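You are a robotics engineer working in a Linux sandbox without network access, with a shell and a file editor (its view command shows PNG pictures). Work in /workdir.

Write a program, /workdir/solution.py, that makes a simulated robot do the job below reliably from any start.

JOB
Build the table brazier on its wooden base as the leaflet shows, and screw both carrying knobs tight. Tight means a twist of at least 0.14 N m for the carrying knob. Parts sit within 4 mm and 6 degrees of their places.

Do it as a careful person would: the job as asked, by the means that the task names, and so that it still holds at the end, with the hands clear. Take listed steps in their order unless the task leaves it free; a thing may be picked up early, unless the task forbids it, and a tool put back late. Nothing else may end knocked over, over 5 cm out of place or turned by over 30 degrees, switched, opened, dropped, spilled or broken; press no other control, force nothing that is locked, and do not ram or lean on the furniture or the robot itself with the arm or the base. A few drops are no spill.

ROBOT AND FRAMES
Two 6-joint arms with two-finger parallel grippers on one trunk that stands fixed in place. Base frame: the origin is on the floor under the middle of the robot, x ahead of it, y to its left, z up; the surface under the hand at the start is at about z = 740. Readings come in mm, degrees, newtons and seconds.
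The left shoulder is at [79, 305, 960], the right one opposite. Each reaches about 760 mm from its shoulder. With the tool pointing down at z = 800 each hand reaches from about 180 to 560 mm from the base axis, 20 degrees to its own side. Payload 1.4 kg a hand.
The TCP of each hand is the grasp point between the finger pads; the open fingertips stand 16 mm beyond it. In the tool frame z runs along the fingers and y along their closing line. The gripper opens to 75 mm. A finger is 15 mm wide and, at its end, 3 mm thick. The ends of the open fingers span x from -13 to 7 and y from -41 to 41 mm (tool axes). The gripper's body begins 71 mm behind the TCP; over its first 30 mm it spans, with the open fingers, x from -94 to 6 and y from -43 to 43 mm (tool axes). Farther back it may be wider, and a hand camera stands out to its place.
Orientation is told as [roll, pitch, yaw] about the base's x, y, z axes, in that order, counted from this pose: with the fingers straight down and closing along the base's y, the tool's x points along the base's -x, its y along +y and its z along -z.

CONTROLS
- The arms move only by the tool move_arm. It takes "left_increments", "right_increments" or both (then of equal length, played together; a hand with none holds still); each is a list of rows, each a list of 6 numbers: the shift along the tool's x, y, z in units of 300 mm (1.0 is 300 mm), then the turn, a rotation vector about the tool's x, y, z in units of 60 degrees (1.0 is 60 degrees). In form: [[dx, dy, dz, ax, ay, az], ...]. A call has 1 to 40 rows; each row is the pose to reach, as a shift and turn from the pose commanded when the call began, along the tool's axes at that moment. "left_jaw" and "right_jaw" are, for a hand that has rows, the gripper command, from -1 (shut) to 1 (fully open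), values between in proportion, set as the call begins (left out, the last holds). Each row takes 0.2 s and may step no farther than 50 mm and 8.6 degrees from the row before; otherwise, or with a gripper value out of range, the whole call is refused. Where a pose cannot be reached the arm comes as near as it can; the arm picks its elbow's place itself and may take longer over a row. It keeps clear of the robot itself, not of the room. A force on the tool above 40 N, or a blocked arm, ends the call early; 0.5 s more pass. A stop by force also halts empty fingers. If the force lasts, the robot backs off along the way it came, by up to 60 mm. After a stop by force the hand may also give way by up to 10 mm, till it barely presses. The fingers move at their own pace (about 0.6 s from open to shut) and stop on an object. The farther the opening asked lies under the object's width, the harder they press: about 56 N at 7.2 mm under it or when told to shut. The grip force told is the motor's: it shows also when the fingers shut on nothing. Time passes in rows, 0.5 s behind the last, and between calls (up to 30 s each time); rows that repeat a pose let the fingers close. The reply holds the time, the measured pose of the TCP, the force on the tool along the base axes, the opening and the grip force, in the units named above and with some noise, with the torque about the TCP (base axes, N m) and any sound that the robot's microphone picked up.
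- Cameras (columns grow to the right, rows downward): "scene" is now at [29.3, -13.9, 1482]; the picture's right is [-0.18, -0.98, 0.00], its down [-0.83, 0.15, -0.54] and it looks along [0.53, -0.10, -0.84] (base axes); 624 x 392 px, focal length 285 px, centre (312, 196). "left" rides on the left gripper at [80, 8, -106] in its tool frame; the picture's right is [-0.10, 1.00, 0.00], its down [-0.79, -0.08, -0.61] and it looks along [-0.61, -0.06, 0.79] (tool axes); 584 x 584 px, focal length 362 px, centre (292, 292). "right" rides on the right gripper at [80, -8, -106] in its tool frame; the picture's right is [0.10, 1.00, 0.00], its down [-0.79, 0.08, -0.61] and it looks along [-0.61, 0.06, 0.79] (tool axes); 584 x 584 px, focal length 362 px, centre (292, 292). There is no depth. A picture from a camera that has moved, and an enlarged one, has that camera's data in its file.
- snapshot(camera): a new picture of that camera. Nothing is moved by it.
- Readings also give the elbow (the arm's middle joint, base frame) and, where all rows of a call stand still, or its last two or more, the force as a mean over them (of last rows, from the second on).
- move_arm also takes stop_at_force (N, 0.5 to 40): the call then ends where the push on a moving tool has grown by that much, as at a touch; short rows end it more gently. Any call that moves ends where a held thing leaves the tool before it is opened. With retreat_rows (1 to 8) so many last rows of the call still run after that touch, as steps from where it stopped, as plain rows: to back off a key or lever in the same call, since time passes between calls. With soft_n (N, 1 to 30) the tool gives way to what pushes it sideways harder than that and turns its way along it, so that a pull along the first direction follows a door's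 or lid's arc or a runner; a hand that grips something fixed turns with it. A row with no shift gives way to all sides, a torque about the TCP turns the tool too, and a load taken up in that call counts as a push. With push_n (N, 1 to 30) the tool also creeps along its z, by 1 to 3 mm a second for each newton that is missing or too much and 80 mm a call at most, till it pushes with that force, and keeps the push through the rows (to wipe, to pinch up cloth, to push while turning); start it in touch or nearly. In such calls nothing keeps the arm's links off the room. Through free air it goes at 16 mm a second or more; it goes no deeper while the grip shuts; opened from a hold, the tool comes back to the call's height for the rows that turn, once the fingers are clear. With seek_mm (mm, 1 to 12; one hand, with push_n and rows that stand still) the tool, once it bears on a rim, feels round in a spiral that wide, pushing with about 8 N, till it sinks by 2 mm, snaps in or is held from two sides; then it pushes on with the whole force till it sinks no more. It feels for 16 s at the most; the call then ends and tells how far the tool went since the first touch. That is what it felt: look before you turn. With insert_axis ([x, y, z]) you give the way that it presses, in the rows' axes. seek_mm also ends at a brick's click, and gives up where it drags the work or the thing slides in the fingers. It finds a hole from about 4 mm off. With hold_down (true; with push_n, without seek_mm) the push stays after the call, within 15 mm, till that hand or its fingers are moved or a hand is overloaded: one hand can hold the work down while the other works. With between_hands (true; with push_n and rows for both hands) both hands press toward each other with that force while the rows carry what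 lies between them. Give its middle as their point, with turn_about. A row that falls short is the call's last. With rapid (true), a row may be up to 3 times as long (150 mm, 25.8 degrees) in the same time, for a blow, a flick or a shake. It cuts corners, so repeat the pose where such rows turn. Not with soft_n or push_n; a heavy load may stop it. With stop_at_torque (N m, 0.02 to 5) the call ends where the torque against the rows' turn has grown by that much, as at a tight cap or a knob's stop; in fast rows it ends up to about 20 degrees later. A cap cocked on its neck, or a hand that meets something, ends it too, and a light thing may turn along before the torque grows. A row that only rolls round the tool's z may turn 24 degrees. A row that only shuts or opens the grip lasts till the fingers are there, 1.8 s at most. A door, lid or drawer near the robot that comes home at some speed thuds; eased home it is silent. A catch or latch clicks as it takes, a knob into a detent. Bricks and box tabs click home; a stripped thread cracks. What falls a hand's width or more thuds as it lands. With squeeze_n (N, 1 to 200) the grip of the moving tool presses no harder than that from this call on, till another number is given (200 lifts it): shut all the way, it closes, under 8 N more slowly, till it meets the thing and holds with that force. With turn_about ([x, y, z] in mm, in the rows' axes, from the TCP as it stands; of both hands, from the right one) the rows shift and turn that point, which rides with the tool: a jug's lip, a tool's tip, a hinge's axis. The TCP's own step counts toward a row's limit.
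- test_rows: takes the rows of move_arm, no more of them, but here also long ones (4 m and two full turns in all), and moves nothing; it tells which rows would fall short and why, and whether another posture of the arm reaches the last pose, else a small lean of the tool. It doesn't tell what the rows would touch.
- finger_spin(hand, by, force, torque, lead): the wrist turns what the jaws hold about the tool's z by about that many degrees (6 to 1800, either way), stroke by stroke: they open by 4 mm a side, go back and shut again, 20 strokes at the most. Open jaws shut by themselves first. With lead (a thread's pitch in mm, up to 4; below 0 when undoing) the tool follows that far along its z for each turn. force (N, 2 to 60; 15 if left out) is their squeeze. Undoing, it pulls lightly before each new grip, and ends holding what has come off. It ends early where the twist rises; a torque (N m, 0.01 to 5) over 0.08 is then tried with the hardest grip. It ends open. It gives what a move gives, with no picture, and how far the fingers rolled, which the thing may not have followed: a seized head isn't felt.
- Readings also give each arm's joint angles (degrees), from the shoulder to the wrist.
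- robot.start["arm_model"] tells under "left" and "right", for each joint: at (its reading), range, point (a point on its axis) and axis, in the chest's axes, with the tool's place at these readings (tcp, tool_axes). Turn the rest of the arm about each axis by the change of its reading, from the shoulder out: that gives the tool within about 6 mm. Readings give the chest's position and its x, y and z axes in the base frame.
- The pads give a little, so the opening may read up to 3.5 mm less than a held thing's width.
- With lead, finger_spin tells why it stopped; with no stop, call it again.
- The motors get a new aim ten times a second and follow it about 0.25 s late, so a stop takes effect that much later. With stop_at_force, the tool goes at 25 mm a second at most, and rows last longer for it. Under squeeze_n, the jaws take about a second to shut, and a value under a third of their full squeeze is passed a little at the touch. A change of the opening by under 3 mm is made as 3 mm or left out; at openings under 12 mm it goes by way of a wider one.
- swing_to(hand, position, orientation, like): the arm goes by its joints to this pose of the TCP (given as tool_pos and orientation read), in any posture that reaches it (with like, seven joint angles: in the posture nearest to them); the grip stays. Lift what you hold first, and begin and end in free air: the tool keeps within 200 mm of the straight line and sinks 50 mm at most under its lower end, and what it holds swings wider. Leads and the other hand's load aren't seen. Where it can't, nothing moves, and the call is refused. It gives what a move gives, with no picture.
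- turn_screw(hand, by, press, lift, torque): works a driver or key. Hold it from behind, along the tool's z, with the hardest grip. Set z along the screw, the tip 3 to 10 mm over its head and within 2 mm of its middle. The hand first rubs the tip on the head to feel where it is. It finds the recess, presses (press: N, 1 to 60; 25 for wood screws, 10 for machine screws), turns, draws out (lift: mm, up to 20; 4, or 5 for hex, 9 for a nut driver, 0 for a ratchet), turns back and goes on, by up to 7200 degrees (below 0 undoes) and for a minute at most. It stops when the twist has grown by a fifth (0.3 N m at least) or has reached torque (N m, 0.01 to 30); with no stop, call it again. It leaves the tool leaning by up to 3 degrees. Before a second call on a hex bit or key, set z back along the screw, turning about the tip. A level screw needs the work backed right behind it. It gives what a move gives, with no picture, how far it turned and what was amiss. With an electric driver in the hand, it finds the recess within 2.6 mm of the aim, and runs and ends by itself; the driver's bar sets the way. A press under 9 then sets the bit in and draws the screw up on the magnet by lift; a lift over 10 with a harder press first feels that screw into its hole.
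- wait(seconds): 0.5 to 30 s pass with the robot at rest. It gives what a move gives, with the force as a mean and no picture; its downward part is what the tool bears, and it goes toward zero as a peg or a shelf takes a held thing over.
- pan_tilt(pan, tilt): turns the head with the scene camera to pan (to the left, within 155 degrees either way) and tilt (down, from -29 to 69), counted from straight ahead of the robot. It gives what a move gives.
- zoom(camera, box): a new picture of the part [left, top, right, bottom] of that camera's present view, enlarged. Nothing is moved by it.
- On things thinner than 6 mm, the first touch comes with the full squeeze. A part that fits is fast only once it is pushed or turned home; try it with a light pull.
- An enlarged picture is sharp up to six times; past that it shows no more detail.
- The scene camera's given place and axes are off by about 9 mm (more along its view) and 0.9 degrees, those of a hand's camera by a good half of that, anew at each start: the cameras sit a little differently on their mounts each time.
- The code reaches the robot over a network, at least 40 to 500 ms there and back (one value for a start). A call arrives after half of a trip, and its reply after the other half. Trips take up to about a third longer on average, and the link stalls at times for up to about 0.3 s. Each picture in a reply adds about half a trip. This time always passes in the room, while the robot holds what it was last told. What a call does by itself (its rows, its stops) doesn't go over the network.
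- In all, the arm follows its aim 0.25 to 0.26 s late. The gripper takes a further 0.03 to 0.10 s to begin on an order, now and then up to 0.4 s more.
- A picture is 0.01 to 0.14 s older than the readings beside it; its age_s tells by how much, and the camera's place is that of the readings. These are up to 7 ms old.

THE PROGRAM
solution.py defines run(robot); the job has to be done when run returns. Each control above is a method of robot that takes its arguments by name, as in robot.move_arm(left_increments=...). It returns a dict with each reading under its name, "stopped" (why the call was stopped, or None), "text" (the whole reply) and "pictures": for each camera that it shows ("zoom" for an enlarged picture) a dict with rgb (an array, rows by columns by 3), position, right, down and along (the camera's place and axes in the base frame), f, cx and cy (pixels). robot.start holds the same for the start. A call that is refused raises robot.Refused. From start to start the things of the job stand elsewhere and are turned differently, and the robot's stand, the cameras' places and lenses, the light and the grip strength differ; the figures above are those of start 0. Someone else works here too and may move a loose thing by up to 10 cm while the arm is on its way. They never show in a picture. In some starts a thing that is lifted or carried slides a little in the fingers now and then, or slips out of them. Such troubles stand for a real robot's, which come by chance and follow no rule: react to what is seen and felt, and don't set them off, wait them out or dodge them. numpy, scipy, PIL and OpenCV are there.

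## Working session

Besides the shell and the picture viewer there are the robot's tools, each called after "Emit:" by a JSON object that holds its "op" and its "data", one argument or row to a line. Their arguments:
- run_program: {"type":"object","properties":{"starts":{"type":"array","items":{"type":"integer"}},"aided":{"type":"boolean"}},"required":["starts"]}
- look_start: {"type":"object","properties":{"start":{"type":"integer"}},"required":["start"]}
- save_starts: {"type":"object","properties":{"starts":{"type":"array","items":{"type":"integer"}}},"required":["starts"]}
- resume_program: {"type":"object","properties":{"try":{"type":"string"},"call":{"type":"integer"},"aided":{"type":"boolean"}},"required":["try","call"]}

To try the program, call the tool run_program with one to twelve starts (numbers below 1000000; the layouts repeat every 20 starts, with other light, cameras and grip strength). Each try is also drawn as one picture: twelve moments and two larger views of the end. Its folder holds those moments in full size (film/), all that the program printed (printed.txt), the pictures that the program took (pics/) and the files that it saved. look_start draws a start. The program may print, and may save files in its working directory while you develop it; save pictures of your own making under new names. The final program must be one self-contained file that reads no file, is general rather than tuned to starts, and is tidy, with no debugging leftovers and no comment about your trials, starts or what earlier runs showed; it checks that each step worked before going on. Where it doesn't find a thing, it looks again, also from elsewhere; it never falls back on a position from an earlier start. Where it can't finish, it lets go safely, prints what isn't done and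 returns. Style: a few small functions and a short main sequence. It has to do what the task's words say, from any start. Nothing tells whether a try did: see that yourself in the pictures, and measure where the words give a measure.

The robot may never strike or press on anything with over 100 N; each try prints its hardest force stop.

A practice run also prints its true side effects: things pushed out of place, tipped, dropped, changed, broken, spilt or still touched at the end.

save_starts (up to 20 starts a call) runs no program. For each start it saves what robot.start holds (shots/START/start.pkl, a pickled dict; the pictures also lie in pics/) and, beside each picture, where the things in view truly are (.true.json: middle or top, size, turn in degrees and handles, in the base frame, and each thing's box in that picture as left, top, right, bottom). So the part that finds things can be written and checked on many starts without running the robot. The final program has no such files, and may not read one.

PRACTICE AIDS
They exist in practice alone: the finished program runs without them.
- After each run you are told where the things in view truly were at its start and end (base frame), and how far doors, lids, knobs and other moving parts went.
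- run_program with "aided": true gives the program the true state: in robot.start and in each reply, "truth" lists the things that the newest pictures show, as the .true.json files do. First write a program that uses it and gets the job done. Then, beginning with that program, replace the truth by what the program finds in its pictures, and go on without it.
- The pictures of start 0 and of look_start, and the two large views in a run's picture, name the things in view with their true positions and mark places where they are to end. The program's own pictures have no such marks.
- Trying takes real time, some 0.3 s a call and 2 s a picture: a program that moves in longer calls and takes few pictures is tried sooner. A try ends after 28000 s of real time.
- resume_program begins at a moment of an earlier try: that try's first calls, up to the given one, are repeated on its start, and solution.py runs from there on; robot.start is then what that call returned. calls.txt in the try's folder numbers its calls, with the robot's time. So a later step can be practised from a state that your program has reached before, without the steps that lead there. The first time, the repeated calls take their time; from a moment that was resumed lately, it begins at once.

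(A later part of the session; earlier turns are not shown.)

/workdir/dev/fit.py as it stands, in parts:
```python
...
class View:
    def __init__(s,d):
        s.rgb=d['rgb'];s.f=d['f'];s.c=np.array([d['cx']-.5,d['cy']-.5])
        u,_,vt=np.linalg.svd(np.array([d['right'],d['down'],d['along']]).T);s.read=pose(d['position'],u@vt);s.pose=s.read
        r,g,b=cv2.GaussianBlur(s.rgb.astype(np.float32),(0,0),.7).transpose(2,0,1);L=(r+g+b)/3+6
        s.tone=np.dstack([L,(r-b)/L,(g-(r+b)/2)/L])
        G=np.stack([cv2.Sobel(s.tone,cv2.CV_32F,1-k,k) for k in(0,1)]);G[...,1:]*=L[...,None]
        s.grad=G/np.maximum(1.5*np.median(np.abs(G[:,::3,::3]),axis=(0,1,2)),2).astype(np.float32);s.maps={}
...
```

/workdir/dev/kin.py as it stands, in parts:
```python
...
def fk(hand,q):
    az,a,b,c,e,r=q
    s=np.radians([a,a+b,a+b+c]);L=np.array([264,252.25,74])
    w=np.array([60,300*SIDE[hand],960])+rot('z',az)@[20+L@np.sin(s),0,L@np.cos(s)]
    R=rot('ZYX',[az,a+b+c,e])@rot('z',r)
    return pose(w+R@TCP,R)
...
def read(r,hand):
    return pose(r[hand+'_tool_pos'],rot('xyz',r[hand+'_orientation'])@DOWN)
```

View /workdir/tmp/m.png

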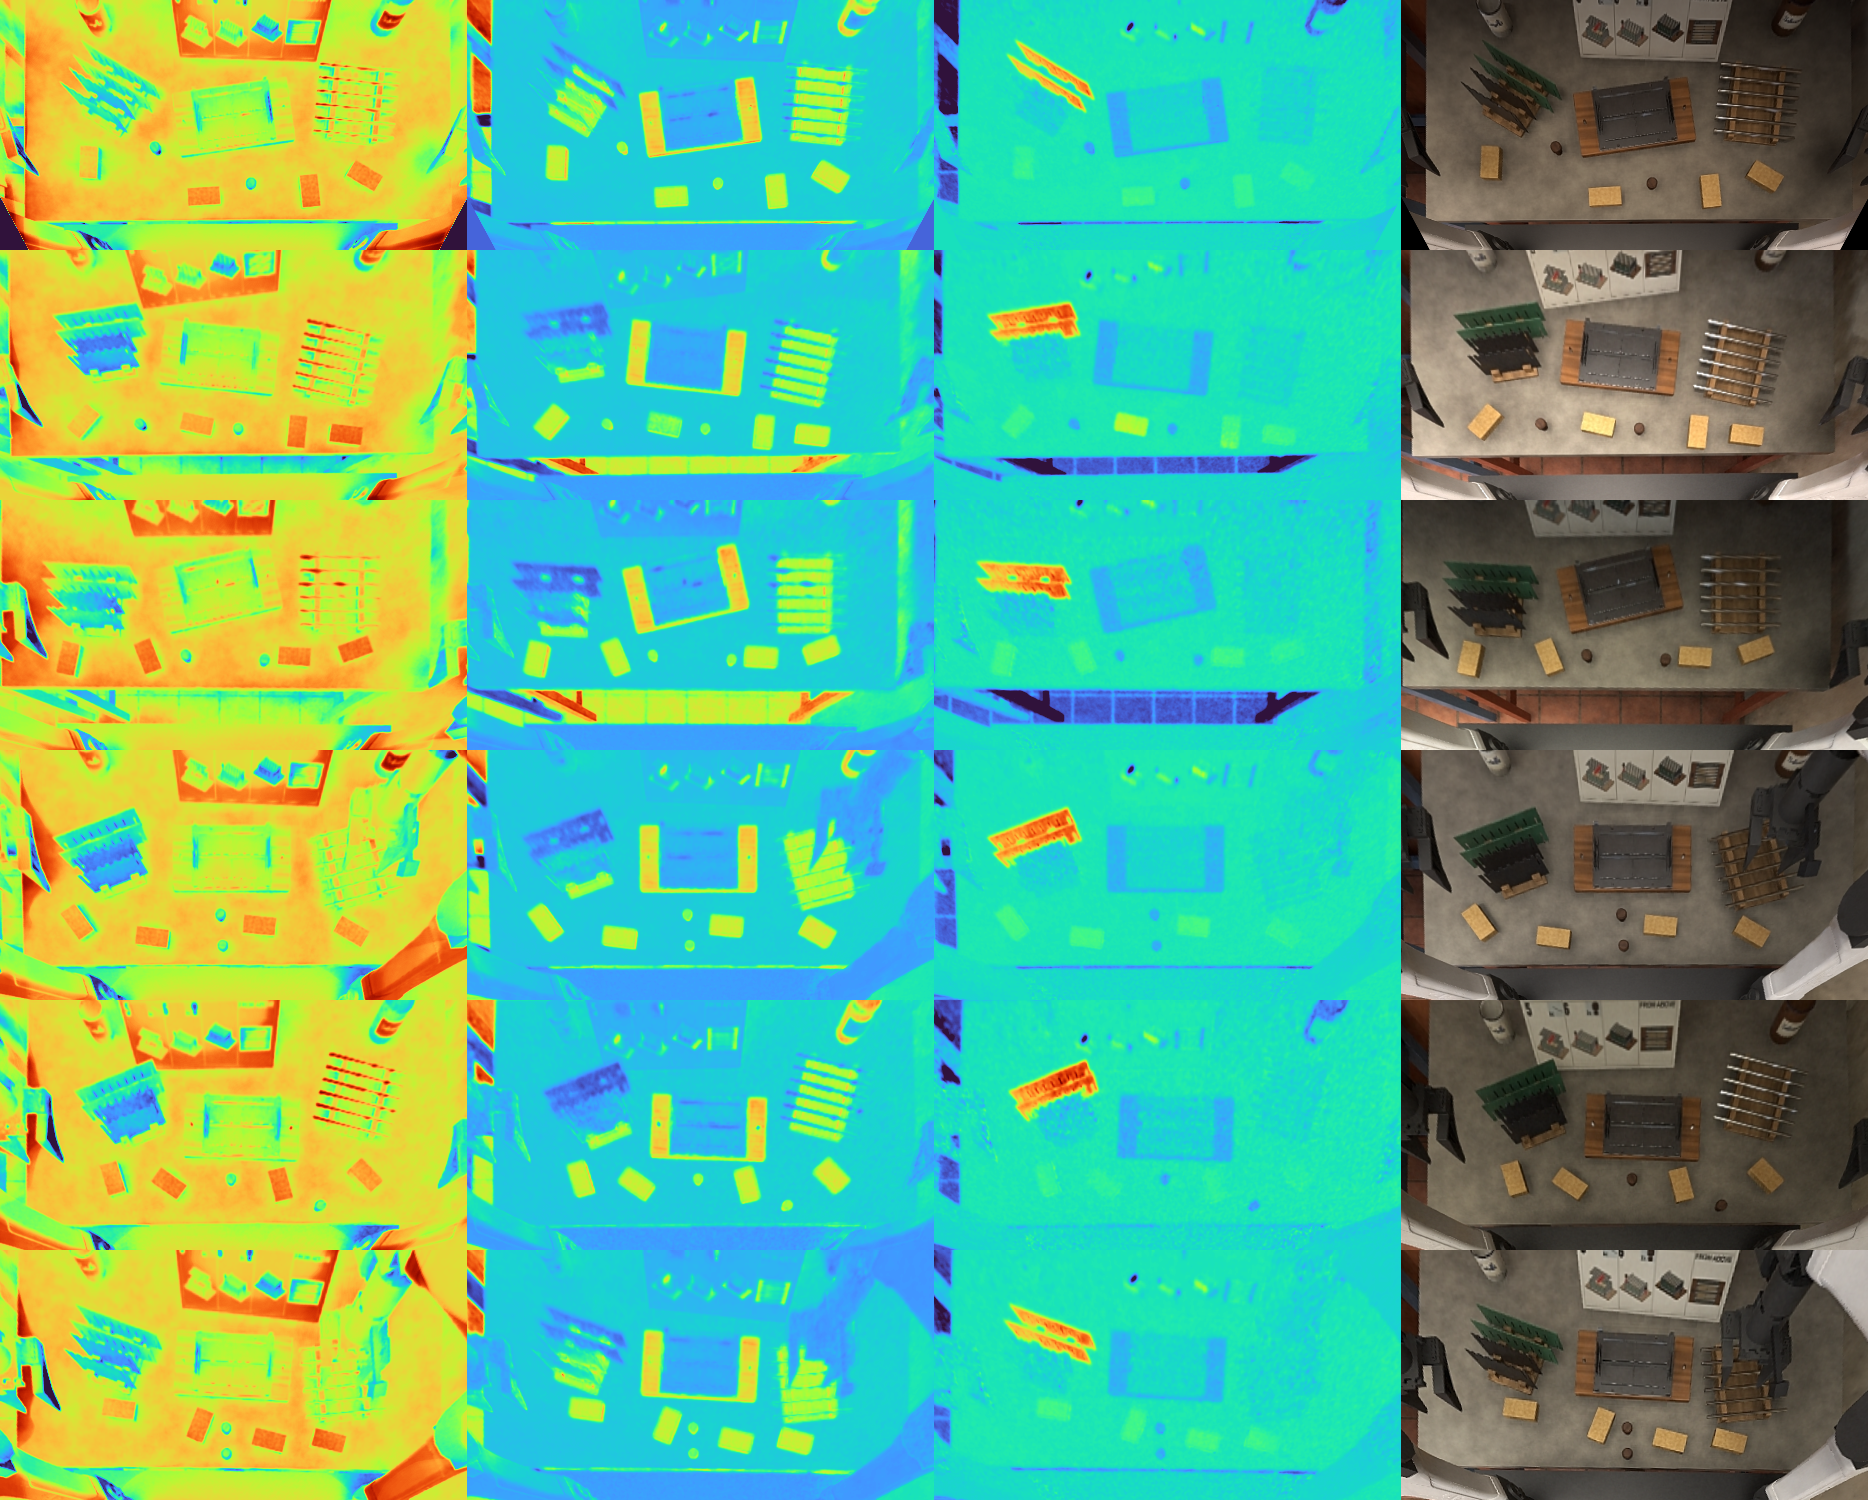

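```bash
mkdir -p /workdir/src; cd /workdir/src; cat > a_geometry.py <<'E'
"""Builds the table brazier: firebricks, end plates, side plates, grill bars, carrying knobs.

Things are found by colour in the head camera's picture and then measured by fitting a model
of their edges to the pictures. The same fits calibrate the arms and the cameras. The base and
the racks are slid into reach where the hands cannot work on them; the racks are slid back.

Lengths are in mm, angles in degrees, poses are 4 x 4 matrices. A part's own x runs along its
length, its y across the faces that are gripped and its z upward.
"""
from itertools import product

import cv2
import numpy as np
from numpy.linalg import norm
from scipy.ndimage import maximum_filter1d
from scipy.spatial import ConvexHull
from scipy.spatial.transform import Rotation

TABLE = 740.0


class Trouble(Exception):
    """A step did not come out as it should."""


# ---------------------------------------------------------------- poses

def pose(position, axes=np.eye(3)):
    T = np.eye(4)
    T[:3, :3], T[:3, 3] = axes, position
    return T


def shift(x=0.0, y=0.0, z=0.0):
    return pose((x, y, z))


def turn(axis, angle):
    i, j = {"x": (1, 2), "y": (2, 0), "z": (0, 1)}[axis]
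    T = np.eye(4)
    T[i, i] = T[j, j] = np.cos(np.radians(angle))
    T[j, i] = np.sin(np.radians(angle))
    T[i, j] = -T[j, i]
    return T


def inv(T):
    return pose(-T[:3, :3].T @ T[:3, 3], T[:3, :3].T)


def move(T, points):
    return np.asarray(points, float) @ T[:3, :3].T + T[:3, 3]


def twist(x):
    """The pose of a shift x[:3] and a rotation vector x[3:]."""
    return pose(x[:3], Rotation.from_rotvec(x[3:], degrees=True).as_matrix())


def between(A, B):
    """The twist that leads from pose A to pose B, in A's axes."""
    D = inv(A) @ B
    return np.r_[D[:3, 3], Rotation.from_matrix(D[:3, :3]).as_rotvec(degrees=True)]


def steps(A, B, length, angle=7.0):
    """Poses on the straight way from A to B, without A."""
    x = between(A, B)
    n = int(max(norm(x[:3]) / length, norm(x[3:]) / angle)) + 1
    return [A @ twist(x * k / n) for k in range(1, n + 1)]


def on_table(x, y, yaw):
    return shift(x, y, TABLE) @ turn("z", yaw)


def yaw_of(T):
    return np.degrees(np.arctan2(T[1, 0], T[0, 0]))


def spread(*deviations):
    return np.diag(np.square(deviations, dtype=float))


def slope(function, n):
    """Derivative at zero of a function from n numbers to a pose."""
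    T = function(np.zeros(n))
    return np.array([between(T, function(e * 1e-3)) * 1e3 for e in np.eye(n)]).T


# ---------------------------------------------------------------- kinematics

DOWN = turn("y", 180)
LINKS = np.array([264.0, 252.25, 74.0])
WRIST_TO_TCP = np.array([44.0, 0.0, 166.33])
JOINT_LOW = np.array([-135, -80, 23, -70, -80, -117])
JOINT_HIGH = np.array([135, 112, 155, 100, 80, 117])


def hub(side):
    return np.array([60.0, 300.0 * side, 960.0])


def joint_places(side, q):
    """Where the shoulder, the elbow and the two wrist joints are."""
    lean = np.radians(np.cumsum(q[1:4]))
    out, up = (np.r_[0, np.cumsum(LINKS * f(lean))] for f in (np.sin, np.cos))
    return hub(side) + move(turn("z", q[0]), np.c_[20 + out, 0 * out, up])


def forward(side, q):
    wrist = turn("z", q[0]) @ turn("y", sum(q[1:4])) @ turn("x", q[4]) @ turn("z", q[5])
    return pose(joint_places(side, q)[-1]) @ wrist @ pose(WRIST_TO_TCP)


def joints(side, T):
    """Joint angles for a tool pose; out of reach, the elbow comes out straight."""
    w = move(T, -WRIST_TO_TCP) - hub(side)
    swing = np.degrees(np.arctan2(w[1], w[0]))
    R = turn("z", -swing) @ T
    pitch = np.arctan2(R[0, 2], R[2, 2]) % (2 * np.pi)
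    u, v = norm(w[:2]) - 20 - LINKS[2] * np.sin(pitch), w[2] - LINKS[2] * np.cos(pitch)
    bend = np.arccos(np.clip((u * u + v * v - LINKS[:2] @ LINKS[:2]) / (2 * LINKS[:2].prod()), -1, 1))
    lift = np.arctan2(u, v) - np.arctan2(LINKS[1] * np.sin(bend), LINKS[0] + LINKS[1] * np.cos(bend))
    rest = [lift, bend, pitch - lift - bend, -np.arcsin(np.clip(R[1, 2], -1, 1)), np.arctan2(R[1, 0], R[1, 1])]
    return np.r_[swing, np.degrees(rest)]


E
cat > b_models.py <<'E'
# ---------------------------------------------------------------- models of the things

PLAIN, WOOD, STEEL, GREEN, DARK = (0, 0, 0), (0, 1, 0), (0, -1, 0), (0, 0, 1), (-1, 0, 0)
YELLOW, BROWN = (0, 0.9, 0.4), (-0.7, 0.7, 0)
EDGE_SAMPLE = np.dtype([(name, float, 3) for name in ("at", "along", "face1", "face2", "tint")] + [("weight", float)])


class Shape:
    """Convex solids with samples along their edges. A tint tells how a solid differs from its
    background in brightness, warmth and greenness."""

    def __init__(self, solids, planes, edges):
        self.solids, self.planes, self.edges = solids, planes, edges

    def inside(self, points, own=-1):
        return np.any([((points @ h[:, :3].T + h[:, 3]).max(1) < -1e-3) & (own != k)
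                       for k, h in enumerate(self.planes)], 0)

    def hides(self, eye, points):
        hidden = np.zeros(len(points), bool)
        for h in self.planes:
            a, b = h[:, :3] @ eye + h[:, 3] + 0.15, points @ h[:, :3].T + h[:, 3] + 0.15
            k = np.flatnonzero(~((a > 0) & (b > 0)).any(1))
            t = a / np.where(np.abs(a - b[k]) < 1e-9, 1e-9, a - b[k])
            hidden[k] |= np.where(a > 0, t, 0).max(1) < np.where(b[k] > 0, t, 1).min(1)
        return hidden

    def placed(self, T):
        edges = self.edges.copy()
        edges["at"] = move(T, edges["at"])
        for name in ("along", "face1", "face2"):
            edges[name] = edges[name] @ T[:3, :3].T
        return Shape([move(T, s) for s in self.solids], [h @ inv(T) for h in self.planes], edges)

    def untinted(self):
        edges = self.edges.copy()
        edges["tint"] = 0
        return Shape(self.solids, self.planes, edges)

    def __add__(self, other):
        return Shape(self.solids + other.solids, self.planes + other.planes, np.r_[self.edges, other.edges])


def shape_of(*groups, spacing=3.0):
    """A shape from (tint, solids) groups, without the edges where solids merge."""
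    solids, planes, rows, owner = [], [], [], []
    for tint, corners in ((tint, corners) for tint, group in groups for corners in group):
        hull = ConvexHull(corners)
        for i, m in product(range(len(hull.simplices)), range(3)):
            j = hull.neighbors[i, m]
            faces = hull.equations[[i, j], :3]
            if j > i and faces[0] @ faces[1] < 0.9999:
                a, b = corners[np.delete(hull.simplices[i], m)]
                length = norm(b - a)
                n = max(1, round(length / spacing))
                rows += [(a + (k + 0.5) / n * (b - a), (b - a) / length, *faces, tint, length / n / spacing)
                         for k in range(n)]
                owner += [len(solids)] * n
        solids.append(corners)
        planes.append(np.unique(hull.equations.round(5), axis=0))
    shape = Shape(solids, planes, np.array(rows, EDGE_SAMPLE))
    at, face1, face2, owner = shape.edges["at"], shape.edges["face1"], shape.edges["face2"], np.array(owner)
    merged = shape.inside(at + 0.1 * (face1 + face2))
    for a, b in ((face1, face2), (face2, face1)):
        beyond = b - a * (a * b).sum(1)[:, None]
        beyond = at + 0.4 * beyond / norm(beyond, axis=1)[:, None]
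        merged |= shape.inside(beyond - 0.1 * a, owner) & ~shape.inside(beyond + 0.1 * a, owner)
    return Shape(solids, planes, shape.edges[~merged])


def box(xs, ys, zs):
    return np.array(list(product(xs, ys, zs)), float)


def block(x, y, bottom, top):
    return box((-x, x), (-y, y), (bottom, top))


def lathe(*profile, n=24):
    angles = np.arange(n) * 2 * np.pi / n
    return np.array([[r * np.cos(a), r * np.sin(a), z] for r, z in profile for a in angles])


def tooth(x0, x1, root, tip, cut0, cut1, cut_height, half=1.5):
    """A piece of plate from x0 to x1 whose corners at the tip are cut off."""
    shoulder = tip - np.sign(tip - root) * cut_height
    corners = [(x0, root), (x1, root), (x1, shoulder), (x1 - cut1, tip), (x0 + cut0, tip), (x0, shoulder)]
    return np.array([[x, y, z] for x, z in corners for y in (-half, half)], float)


def mirrored(solids, xs=(1, -1), ys=(1, -1)):
    return [s * (x, y, 1) for s in solids for x in xs for y in ys]


def base_shape():
    ways = np.array([w for w in product((0, 1, 2.4), repeat=3) if w.count(1) and sum(w) < 3.5])
    corner = (170, 91, 6) + 5 * ways / norm(ways, axis=1)[:, None]
    board = np.vstack(mirrored([corner, corner * (1, 1, -1)])) + (0, 0, 11)
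    holders = [tooth(108, 112, 24, 46, 2.3, 0, 4, 45), tooth(100, 104, 24, 46, 0, 2.3, 4, 45)]
    ridges = [tooth(3, 7, 24, 30, 0, 2, 4, 96)[:, [1, 0, 2]], tooth(63, 67, 24, 30, 2, 0, 4, 96)[:, [1, 0, 2]],
              box((-1, 1), (8, 62), (24, 28))]
    lug = tooth(87, 91, 24, 38, 2.5, 0, 5, 6)[:, [1, 0, 2]] + (106, 0, 0)
    stud = lathe((4, 22), (4, 38), n=12) + (150, 0, 0)
    fittings = mirrored(holders + [stud], ys=[1]) + mirrored(ridges, xs=[1]) + mirrored([lug])
    return shape_of((WOOD, [board]), (STEEL, [block(118, 92, 22, 24)]), (PLAIN, fittings))


def end_plate_shape():
    teeth = [tooth(23 * k - 5.9, 23 * k + 5.9, 77, 84, 1.2, 1.2, 2.6) for k in range(-2, 3)]
    ends = mirrored([tooth(63.1, 71.8, 77, 84, 1.2, 2, 3), tooth(76.2, 86, 43.5, 84, 2, 0, 4)], ys=[1])
    return shape_of((PLAIN, [block(86, 1.5, 0, 43.5), block(71.8, 1.5, 43.5, 77)] + teeth + ends))


def side_plate_shape():
    feet = [tooth(-103.8, 103.8, 34.5, 0, 3.4, 3.4, 3.5)] + mirrored([tooth(108.2, 120, 34.5, 0, 3.4, 0, 3.5)], ys=[1])
    vents = [block(2.5, 1.9, 22, 44) + (25 * k, 0, 0) for k in range(-3, 4)]
    return shape_of((GREEN, [block(120, 1.5, 34.5, 62)] + feet), ((0, 0, -1), vents))


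def plate_rack_shape():
    blocks = [box((36, 60), (y + 2 * s, y + 13 * s), (10, 30)) for y in (23, 69) for s in (1, -1)]
    return shape_of((WOOD, [block(70, 92, 0, 10)]), (PLAIN, mirrored(blocks)))


def bar_rack_shape():
    return shape_of((WOOD, [block(80, 112, 0, 8)]), (PLAIN, mirrored([box((59, 75), (-112, 112), (8, 26.5))], ys=[1])))


FINGER = [(13.5, 6.7, -5.5, 2.75), (-13.7, 7.4, -25.8, 6.9), (-49.6, 8.5, -47.2, 20.5), (-64.5, 6.2, -62, 26)]
GRIPPER_BODY = box((-94, 8), (-75, 75), (-100, -60))
HAND_CAMERA = box((55, 110), (-30, 30), (-140, -88))


def finger_solids(width):
    """The fingers in the tool's frame, from their sections (z, front x, back x, thickness)."""
    cuts = [np.array([[x, width / 2 + y, z] for x, y in ((front, 0), (front, thick), (back, 0), (back, 0.8 * thick))])
            for z, front, back, thick in FINGER]
    return mirrored([np.vstack(cuts[k:k + 2]) for k in range(3)], xs=[1])


def hand_points(width):
    """Points of the open hand that have to stay clear of things."""
    return np.vstack(finger_solids(width) + [box((-94, -44, 6), (-45, 0, 45), [-71]), HAND_CAMERA])


E
cat > c_fitting.py <<'E'
# ---------------------------------------------------------------- fitting a shape to a picture

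EDGE = 3.2


def edge_strength(across, along, tint):
    if any(tint):
        return np.maximum(0, -across @ np.float32(tint) - 0.7 * np.abs(along @ np.float32(tint)))
    return np.sqrt(np.maximum(0, (across * across - along * along) @ np.ones(3, np.float32)))


def pixel(image, uv):
    h, w = image.shape[-2:]
    return np.clip(uv[..., 1] + 0.5, 0, h - 1).astype(int), np.clip(uv[..., 0] + 0.5, 0, w - 1).astype(int)


class View:
    """A picture as brightness, warmth and greenness, with a mask of what the robot hides."""

    def __init__(self, picture, arm=None):
        self.arm, self.f = arm, picture["f"]
        self.centre = np.array([picture["cx"], picture["cy"]]) - 0.5
        u, _, vt = np.linalg.svd(np.array([picture[k] for k in ("right", "down", "along")]).T)
        self.told = pose(picture["position"], u @ vt)
        r, g, b = cv2.GaussianBlur(np.float32(picture["rgb"]), (0, 0), 0.7).transpose(2, 0, 1)
        light = (r + g + b) / 3 + 6
        self.tone = np.dstack([light, (r - b) / light, (g - (r + b) / 2) / light])
        gradient = np.stack([cv2.Sobel(self.tone, cv2.CV_32F, 1 - k, k) for k in (0, 1)])
        gradient[..., 1:] *= light[..., None]
        grain = np.maximum(1.5 * np.median(np.abs(gradient[:, ::3, ::3]), axis=(0, 1, 2)), 2)
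        self.gradient = gradient / np.float32(grain)
        self.mask = np.pad(np.zeros(np.array(light.shape) - 8, np.uint8), 4, constant_values=1)
        self.maps = {}

    def project(self, points):
        return points[..., :2] / np.maximum(points[..., 2:], 1) * self.f + self.centre

    def covered(self, solids, M, border=5):
        """The mask with these solids, at pose M before the camera, added to it."""
        mask = self.mask.copy()
        for corners in solids:
            points = move(M, corners)
            hull = cv2.convexHull(self.project(points).clip(-2e4, 2e4).astype(np.int32))
            cv2.fillConvexPoly(mask, hull, 1)
            cv2.polylines(mask, [hull], True, 1, 2 * border + 1)
        return mask

    def edge_distances(self, tint):
        """For 16 directions, each pixel's distance from the nearest edge that faces that way."""
        if tint not in self.maps:
            maps = []
            for angle in np.arange(8) * np.pi / 8:
                c, s = np.float32([np.cos(angle), np.sin(angle)])
                kernel = np.zeros((7, 7), np.float32)
                for k in range(-3, 4):
                    kernel[3 + round(k * c), 3 - round(k * s)] += 1 / 7
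                across, along = (cv2.filter2D(self.gradient[0] * p + self.gradient[1] * q, -1, kernel)
                                 for p, q in ((c, s), (-s, c)))
                step = np.array([round(s * 1.2), round(c * 1.2)])
                for sign in (1, -1) if any(tint) else (1,):
                    r = edge_strength(sign * across, along, tint)
                    edge = (r > EDGE) & (r >= np.roll(r, step, (0, 1))) & (r >= np.roll(r, -step, (0, 1)))
                    maps.append(np.uint8(cv2.distanceTransform(np.uint8(~edge), cv2.DIST_L2, 3).clip(0, 250)))
            self.maps[tint] = np.array(maps[::2] + maps[1::2] if any(tint) else maps + maps)
        return self.maps[tint]


class Outline:
    """The edge samples of a shape at pose M that the camera sees past a screen of other solids."""

    def __init__(self, view, shape, M, mask, screen):
        e, eye = shape.edges, inv(M)[:3, 3]
        facing1, facing2 = (((eye - e["at"]) * e[face]).sum(1) > 0 for face in ("face1", "face2"))
        rim, crease = facing1 != facing2, facing1 & ((e["face1"] * e["face2"]).sum(1) < 0.8)
        X = move(M, e["at"])
        k = np.flatnonzero((rim | crease) & (X[:, 2] > 15) & (mask[pixel(mask, view.project(X))] == 0))
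        k = k[~shape.hides(eye, e["at"][k])]
        if screen:
            k = k[~screen.hides(eye, e["at"][k])]
        e, X, rim = e[k], X[k], rim[k]
        self.view, self.at, self.uv, self.tint = view, e["at"], view.project(X), e["tint"] * rim[:, None]
        along = view.project(X + e["along"] @ M[:3, :3].T) - self.uv
        length = norm(along, axis=1) + 1e-9
        normal = along[:, ::-1] * (1, -1) / length[:, None]
        outward = view.project(X + 0.1 * (e["face1"] + e["face2"]) @ M[:3, :3].T) - self.uv
        self.normal = normal * np.where((outward * normal).sum(1) < 0, -1, 1)[:, None]
        scale = view.f / X[:, 2]
        self.weight = (e["weight"] * np.minimum(1, 1.3 * length / scale) * np.minimum(1, scale)
                       * np.where(rim, 1, 0.5) * (1 + self.tint.any(1)))
        g = np.c_[self.normal, -(self.normal * X[:, :2]).sum(1) / X[:, 2]] * scale[:, None]
        self.slope = np.c_[g @ M[:3, :3], np.radians(np.cross(X - M[:3, 3], g)) @ M[:3, :3]]

    def scan(self, reach):
        """Offsets and strengths of the picture's edges across each sample."""
        offsets = np.arange(-reach, reach + 0.25, 0.5)
        normal = np.float32(self.normal)
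        tangent = normal[:, ::-1] * np.float32([1, -1])
        lines = [np.float32((self.uv + tangent * k)[:, None] + normal[:, None] * offsets[:, None]) for k in range(-3, 4)]
        gx, gy = (sum(cv2.remap(g, p, None, cv2.INTER_CUBIC) for p in lines) / 7 for g in self.view.gradient)
        across, along = (gx * d[:, :1, None] + gy * d[:, 1:, None] for d in (normal, tangent))
        r = np.zeros(across.shape[:2])
        for tint in np.unique(self.tint, axis=0):
            k = (self.tint == tint).all(1)
            r[k] = edge_strength(across[k], along[k], tint)
        peak = r == maximum_filter1d(r, 3, axis=1)
        peak[:, [0, -1]] = False
        before, after = np.roll(r, 1, 1), np.roll(r, -1, 1)
        fraction = np.clip(0.5 * (after - before) / np.maximum(2 * r - before - after, 1e-9), -0.5, 0.5)
        strength = peak * r ** 4 / (r ** 4 + EDGE ** 4) * np.sqrt(r / (maximum_filter1d(r, 11, axis=1) + 1e-9))
        return offsets + 0.5 * fraction, strength


def guesses(view, shape, M, cov, mask, screen):
    """The best few of many random poses round M, by the outline's distance from edges."""
    line = Outline(view, shape, M, 0 * mask, screen)
    J = line.slope[mask[pixel(mask, line.uv)] == 0]
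    blur = np.median(np.sqrt(((J @ cov) * J).sum(1))) if len(J) > 2 else 0
    if blur < 1.2:
        return [M]
    rng = np.random.default_rng(0)
    near = line.weight * (np.abs(line.uv - np.array(mask.shape[::-1]) / 2) < 380).all(1)
    k = rng.choice(len(near), 300, p=near / near.sum())
    tints, kind = np.unique(line.tint[k], axis=0, return_inverse=True)
    maps = np.concatenate([view.edge_distances(tuple(t)) for t in tints])
    maps[:, mask > 0] = 255
    layer = kind.ravel() * 16 + np.rint(np.arctan2(*line.normal[k].T[::-1]) * 8 / np.pi).astype(int) % 16
    root = np.linalg.cholesky(cov)
    metric, Z = root.T @ J.T @ J @ root / len(J), np.zeros((1, 6))
    for i, width in enumerate(np.geomspace(max(blur / 2.5, 1.5), 1.2, 7)):
        step = 0.8 * np.linalg.cholesky(np.linalg.inv(np.eye(6) + metric / (1.5 * width) ** 2)) if i else 1.3 * np.eye(6)
        Z = np.r_[Z, Z[rng.integers(len(Z), size=1500)] + rng.normal(size=(1500, 6)) @ step.T]
        x = Z @ root.T
        points = line.at[k] @ Rotation.from_rotvec(-x[:, 3:], degrees=True).as_matrix() + x[:, None, :3]
        distance = maps[(layer, *pixel(mask, view.project(move(M, points))))]
        reward = np.exp(-0.5 * (np.arange(256) / width) ** 2)
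        reward[255] = reward[distance].sum() / max(1, (distance < 255).sum())
        score = 80 * reward[distance].sum(1) / max(30, (distance < 255).sum(1).mean()) - 0.5 * (Z * Z).sum(1)
        ranked, Z = Z[np.argsort(-score)[:400]], np.zeros((0, 6))
        for z in ranked:
            if len(Z) < 30 and ((((Z - z) @ metric) * (Z - z)).sum(1) > width ** 2).all():
                Z = np.r_[Z, [z]]
    return [M @ twist(root @ z) for z in Z[:3]]


def refine(view, shape, M, expected, cov, mask, screen):
    """Draws the outline onto the nearest edges; gives score, pose, covariance and share matched."""
    known = np.linalg.inv(cov)
    for widths in ((2, 2, 1.5, 1.5, 1.2), (1.2, 1, 1), (0.8, 0.8, 0.8)):
        line = Outline(view, shape, M, mask, screen)
        if line.weight.sum() < 8:
            return -np.inf, expected, cov, 0.0
        offset, strength = line.scan(3 * widths[0] + 1)
        J, prior, x = line.slope, between(M, expected), np.zeros(6)
        for width in widths:
            pull = strength * np.exp(-0.5 * ((offset - (J @ x)[:, None]) / width) ** 2)
            total = pull.sum(1) + 1e-9
            matched = line.weight * total / (total + 0.3)
            weighted = J.T * matched / (6 * width ** 2)
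            information = weighted @ J + known
            x = np.linalg.solve(information, weighted @ ((pull * offset).sum(1) / total) + known @ prior)
        M = M @ twist(x)
    share = matched.sum() / line.weight.sum()
    return 100 * share - 0.5 * (x - prior) @ known @ (x - prior), M, np.linalg.inv(information), share


def fit(view, shape, M, cov, mask, screen=None):
    """Pose before the camera, its covariance and the share of the outline found, for a shape expected at M."""
    results = [refine(view, shape, G, M, cov, mask, screen) for G in guesses(view, shape, M, cov, mask, screen)]
    return max(results, key=lambda result: result[0])[1:]


E
cat > /tmp/t.py <<'E'
import sys,time
src=''.join(open('/workdir/src/'+f).read() for f in('a_geometry.py','b_models.py','c_fitting.py'));exec(src)
sys.path.insert(0,'/workdir/dev');import kin
rng=np.random.default_rng(0)
for k in range(5):
    q=np.array([-30,30,60,80,10,50])+rng.normal(size=6)*10;T=forward(1,q);print(np.abs(T-kin.fk('left',q)).max(),np.abs(joints(1,T)-q).max())
for f in(base_shape,end_plate_shape,side_plate_shape,plate_rack_shape,bar_rack_shape):
    t=time.time();s=f();print(f.__name__,len(s.edges),len(s.solids),round(time.time()-t,2))
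t=time.time();[joints(1,T) for _ in range(1000)];print(time.time()-t)
print(np.array([w for w in product((0, 1, 2.4), repeat=3) if w.count(1) and sum(w) < 3.5]).tolist())
E
python /tmp/t.py
```

```text
1.1368683772161603e-13 2.842170943040401e-14
1.1102230246251565e-16 2.842170943040401e-14
3.3306690738754696e-16 1.4210854715202004e-14
1.6653345369377348e-16 4.973799150320701e-14
1.1368683772161603e-13 2.842170943040401e-14
base_shape 5696 18 0.11
end_plate_shape 516 11 0.01
side_plate_shape 754 11 0.01
plate_rack_shape 1276 17 0.02
bar_rack_shape 872 3 0.01
0.03269219398498535
[[0.0, 0.0, 1.0], [0.0, 1.0, 0.0], [0.0, 1.0, 1.0], [0.0, 1.0, 2.4], [0.0, 2.4, 1.0], [1.0, 0.0, 0.0], [1.0, 0.0, 1.0], [1.0, 0.0, 2.4], [1.0, 1.0, 0.0], [1.0, 1.0, 1.0], [1.0, 2.4, 0.0], [2.4, 0.0, 1.0], [2.4, 1.0, 0.0]]
```

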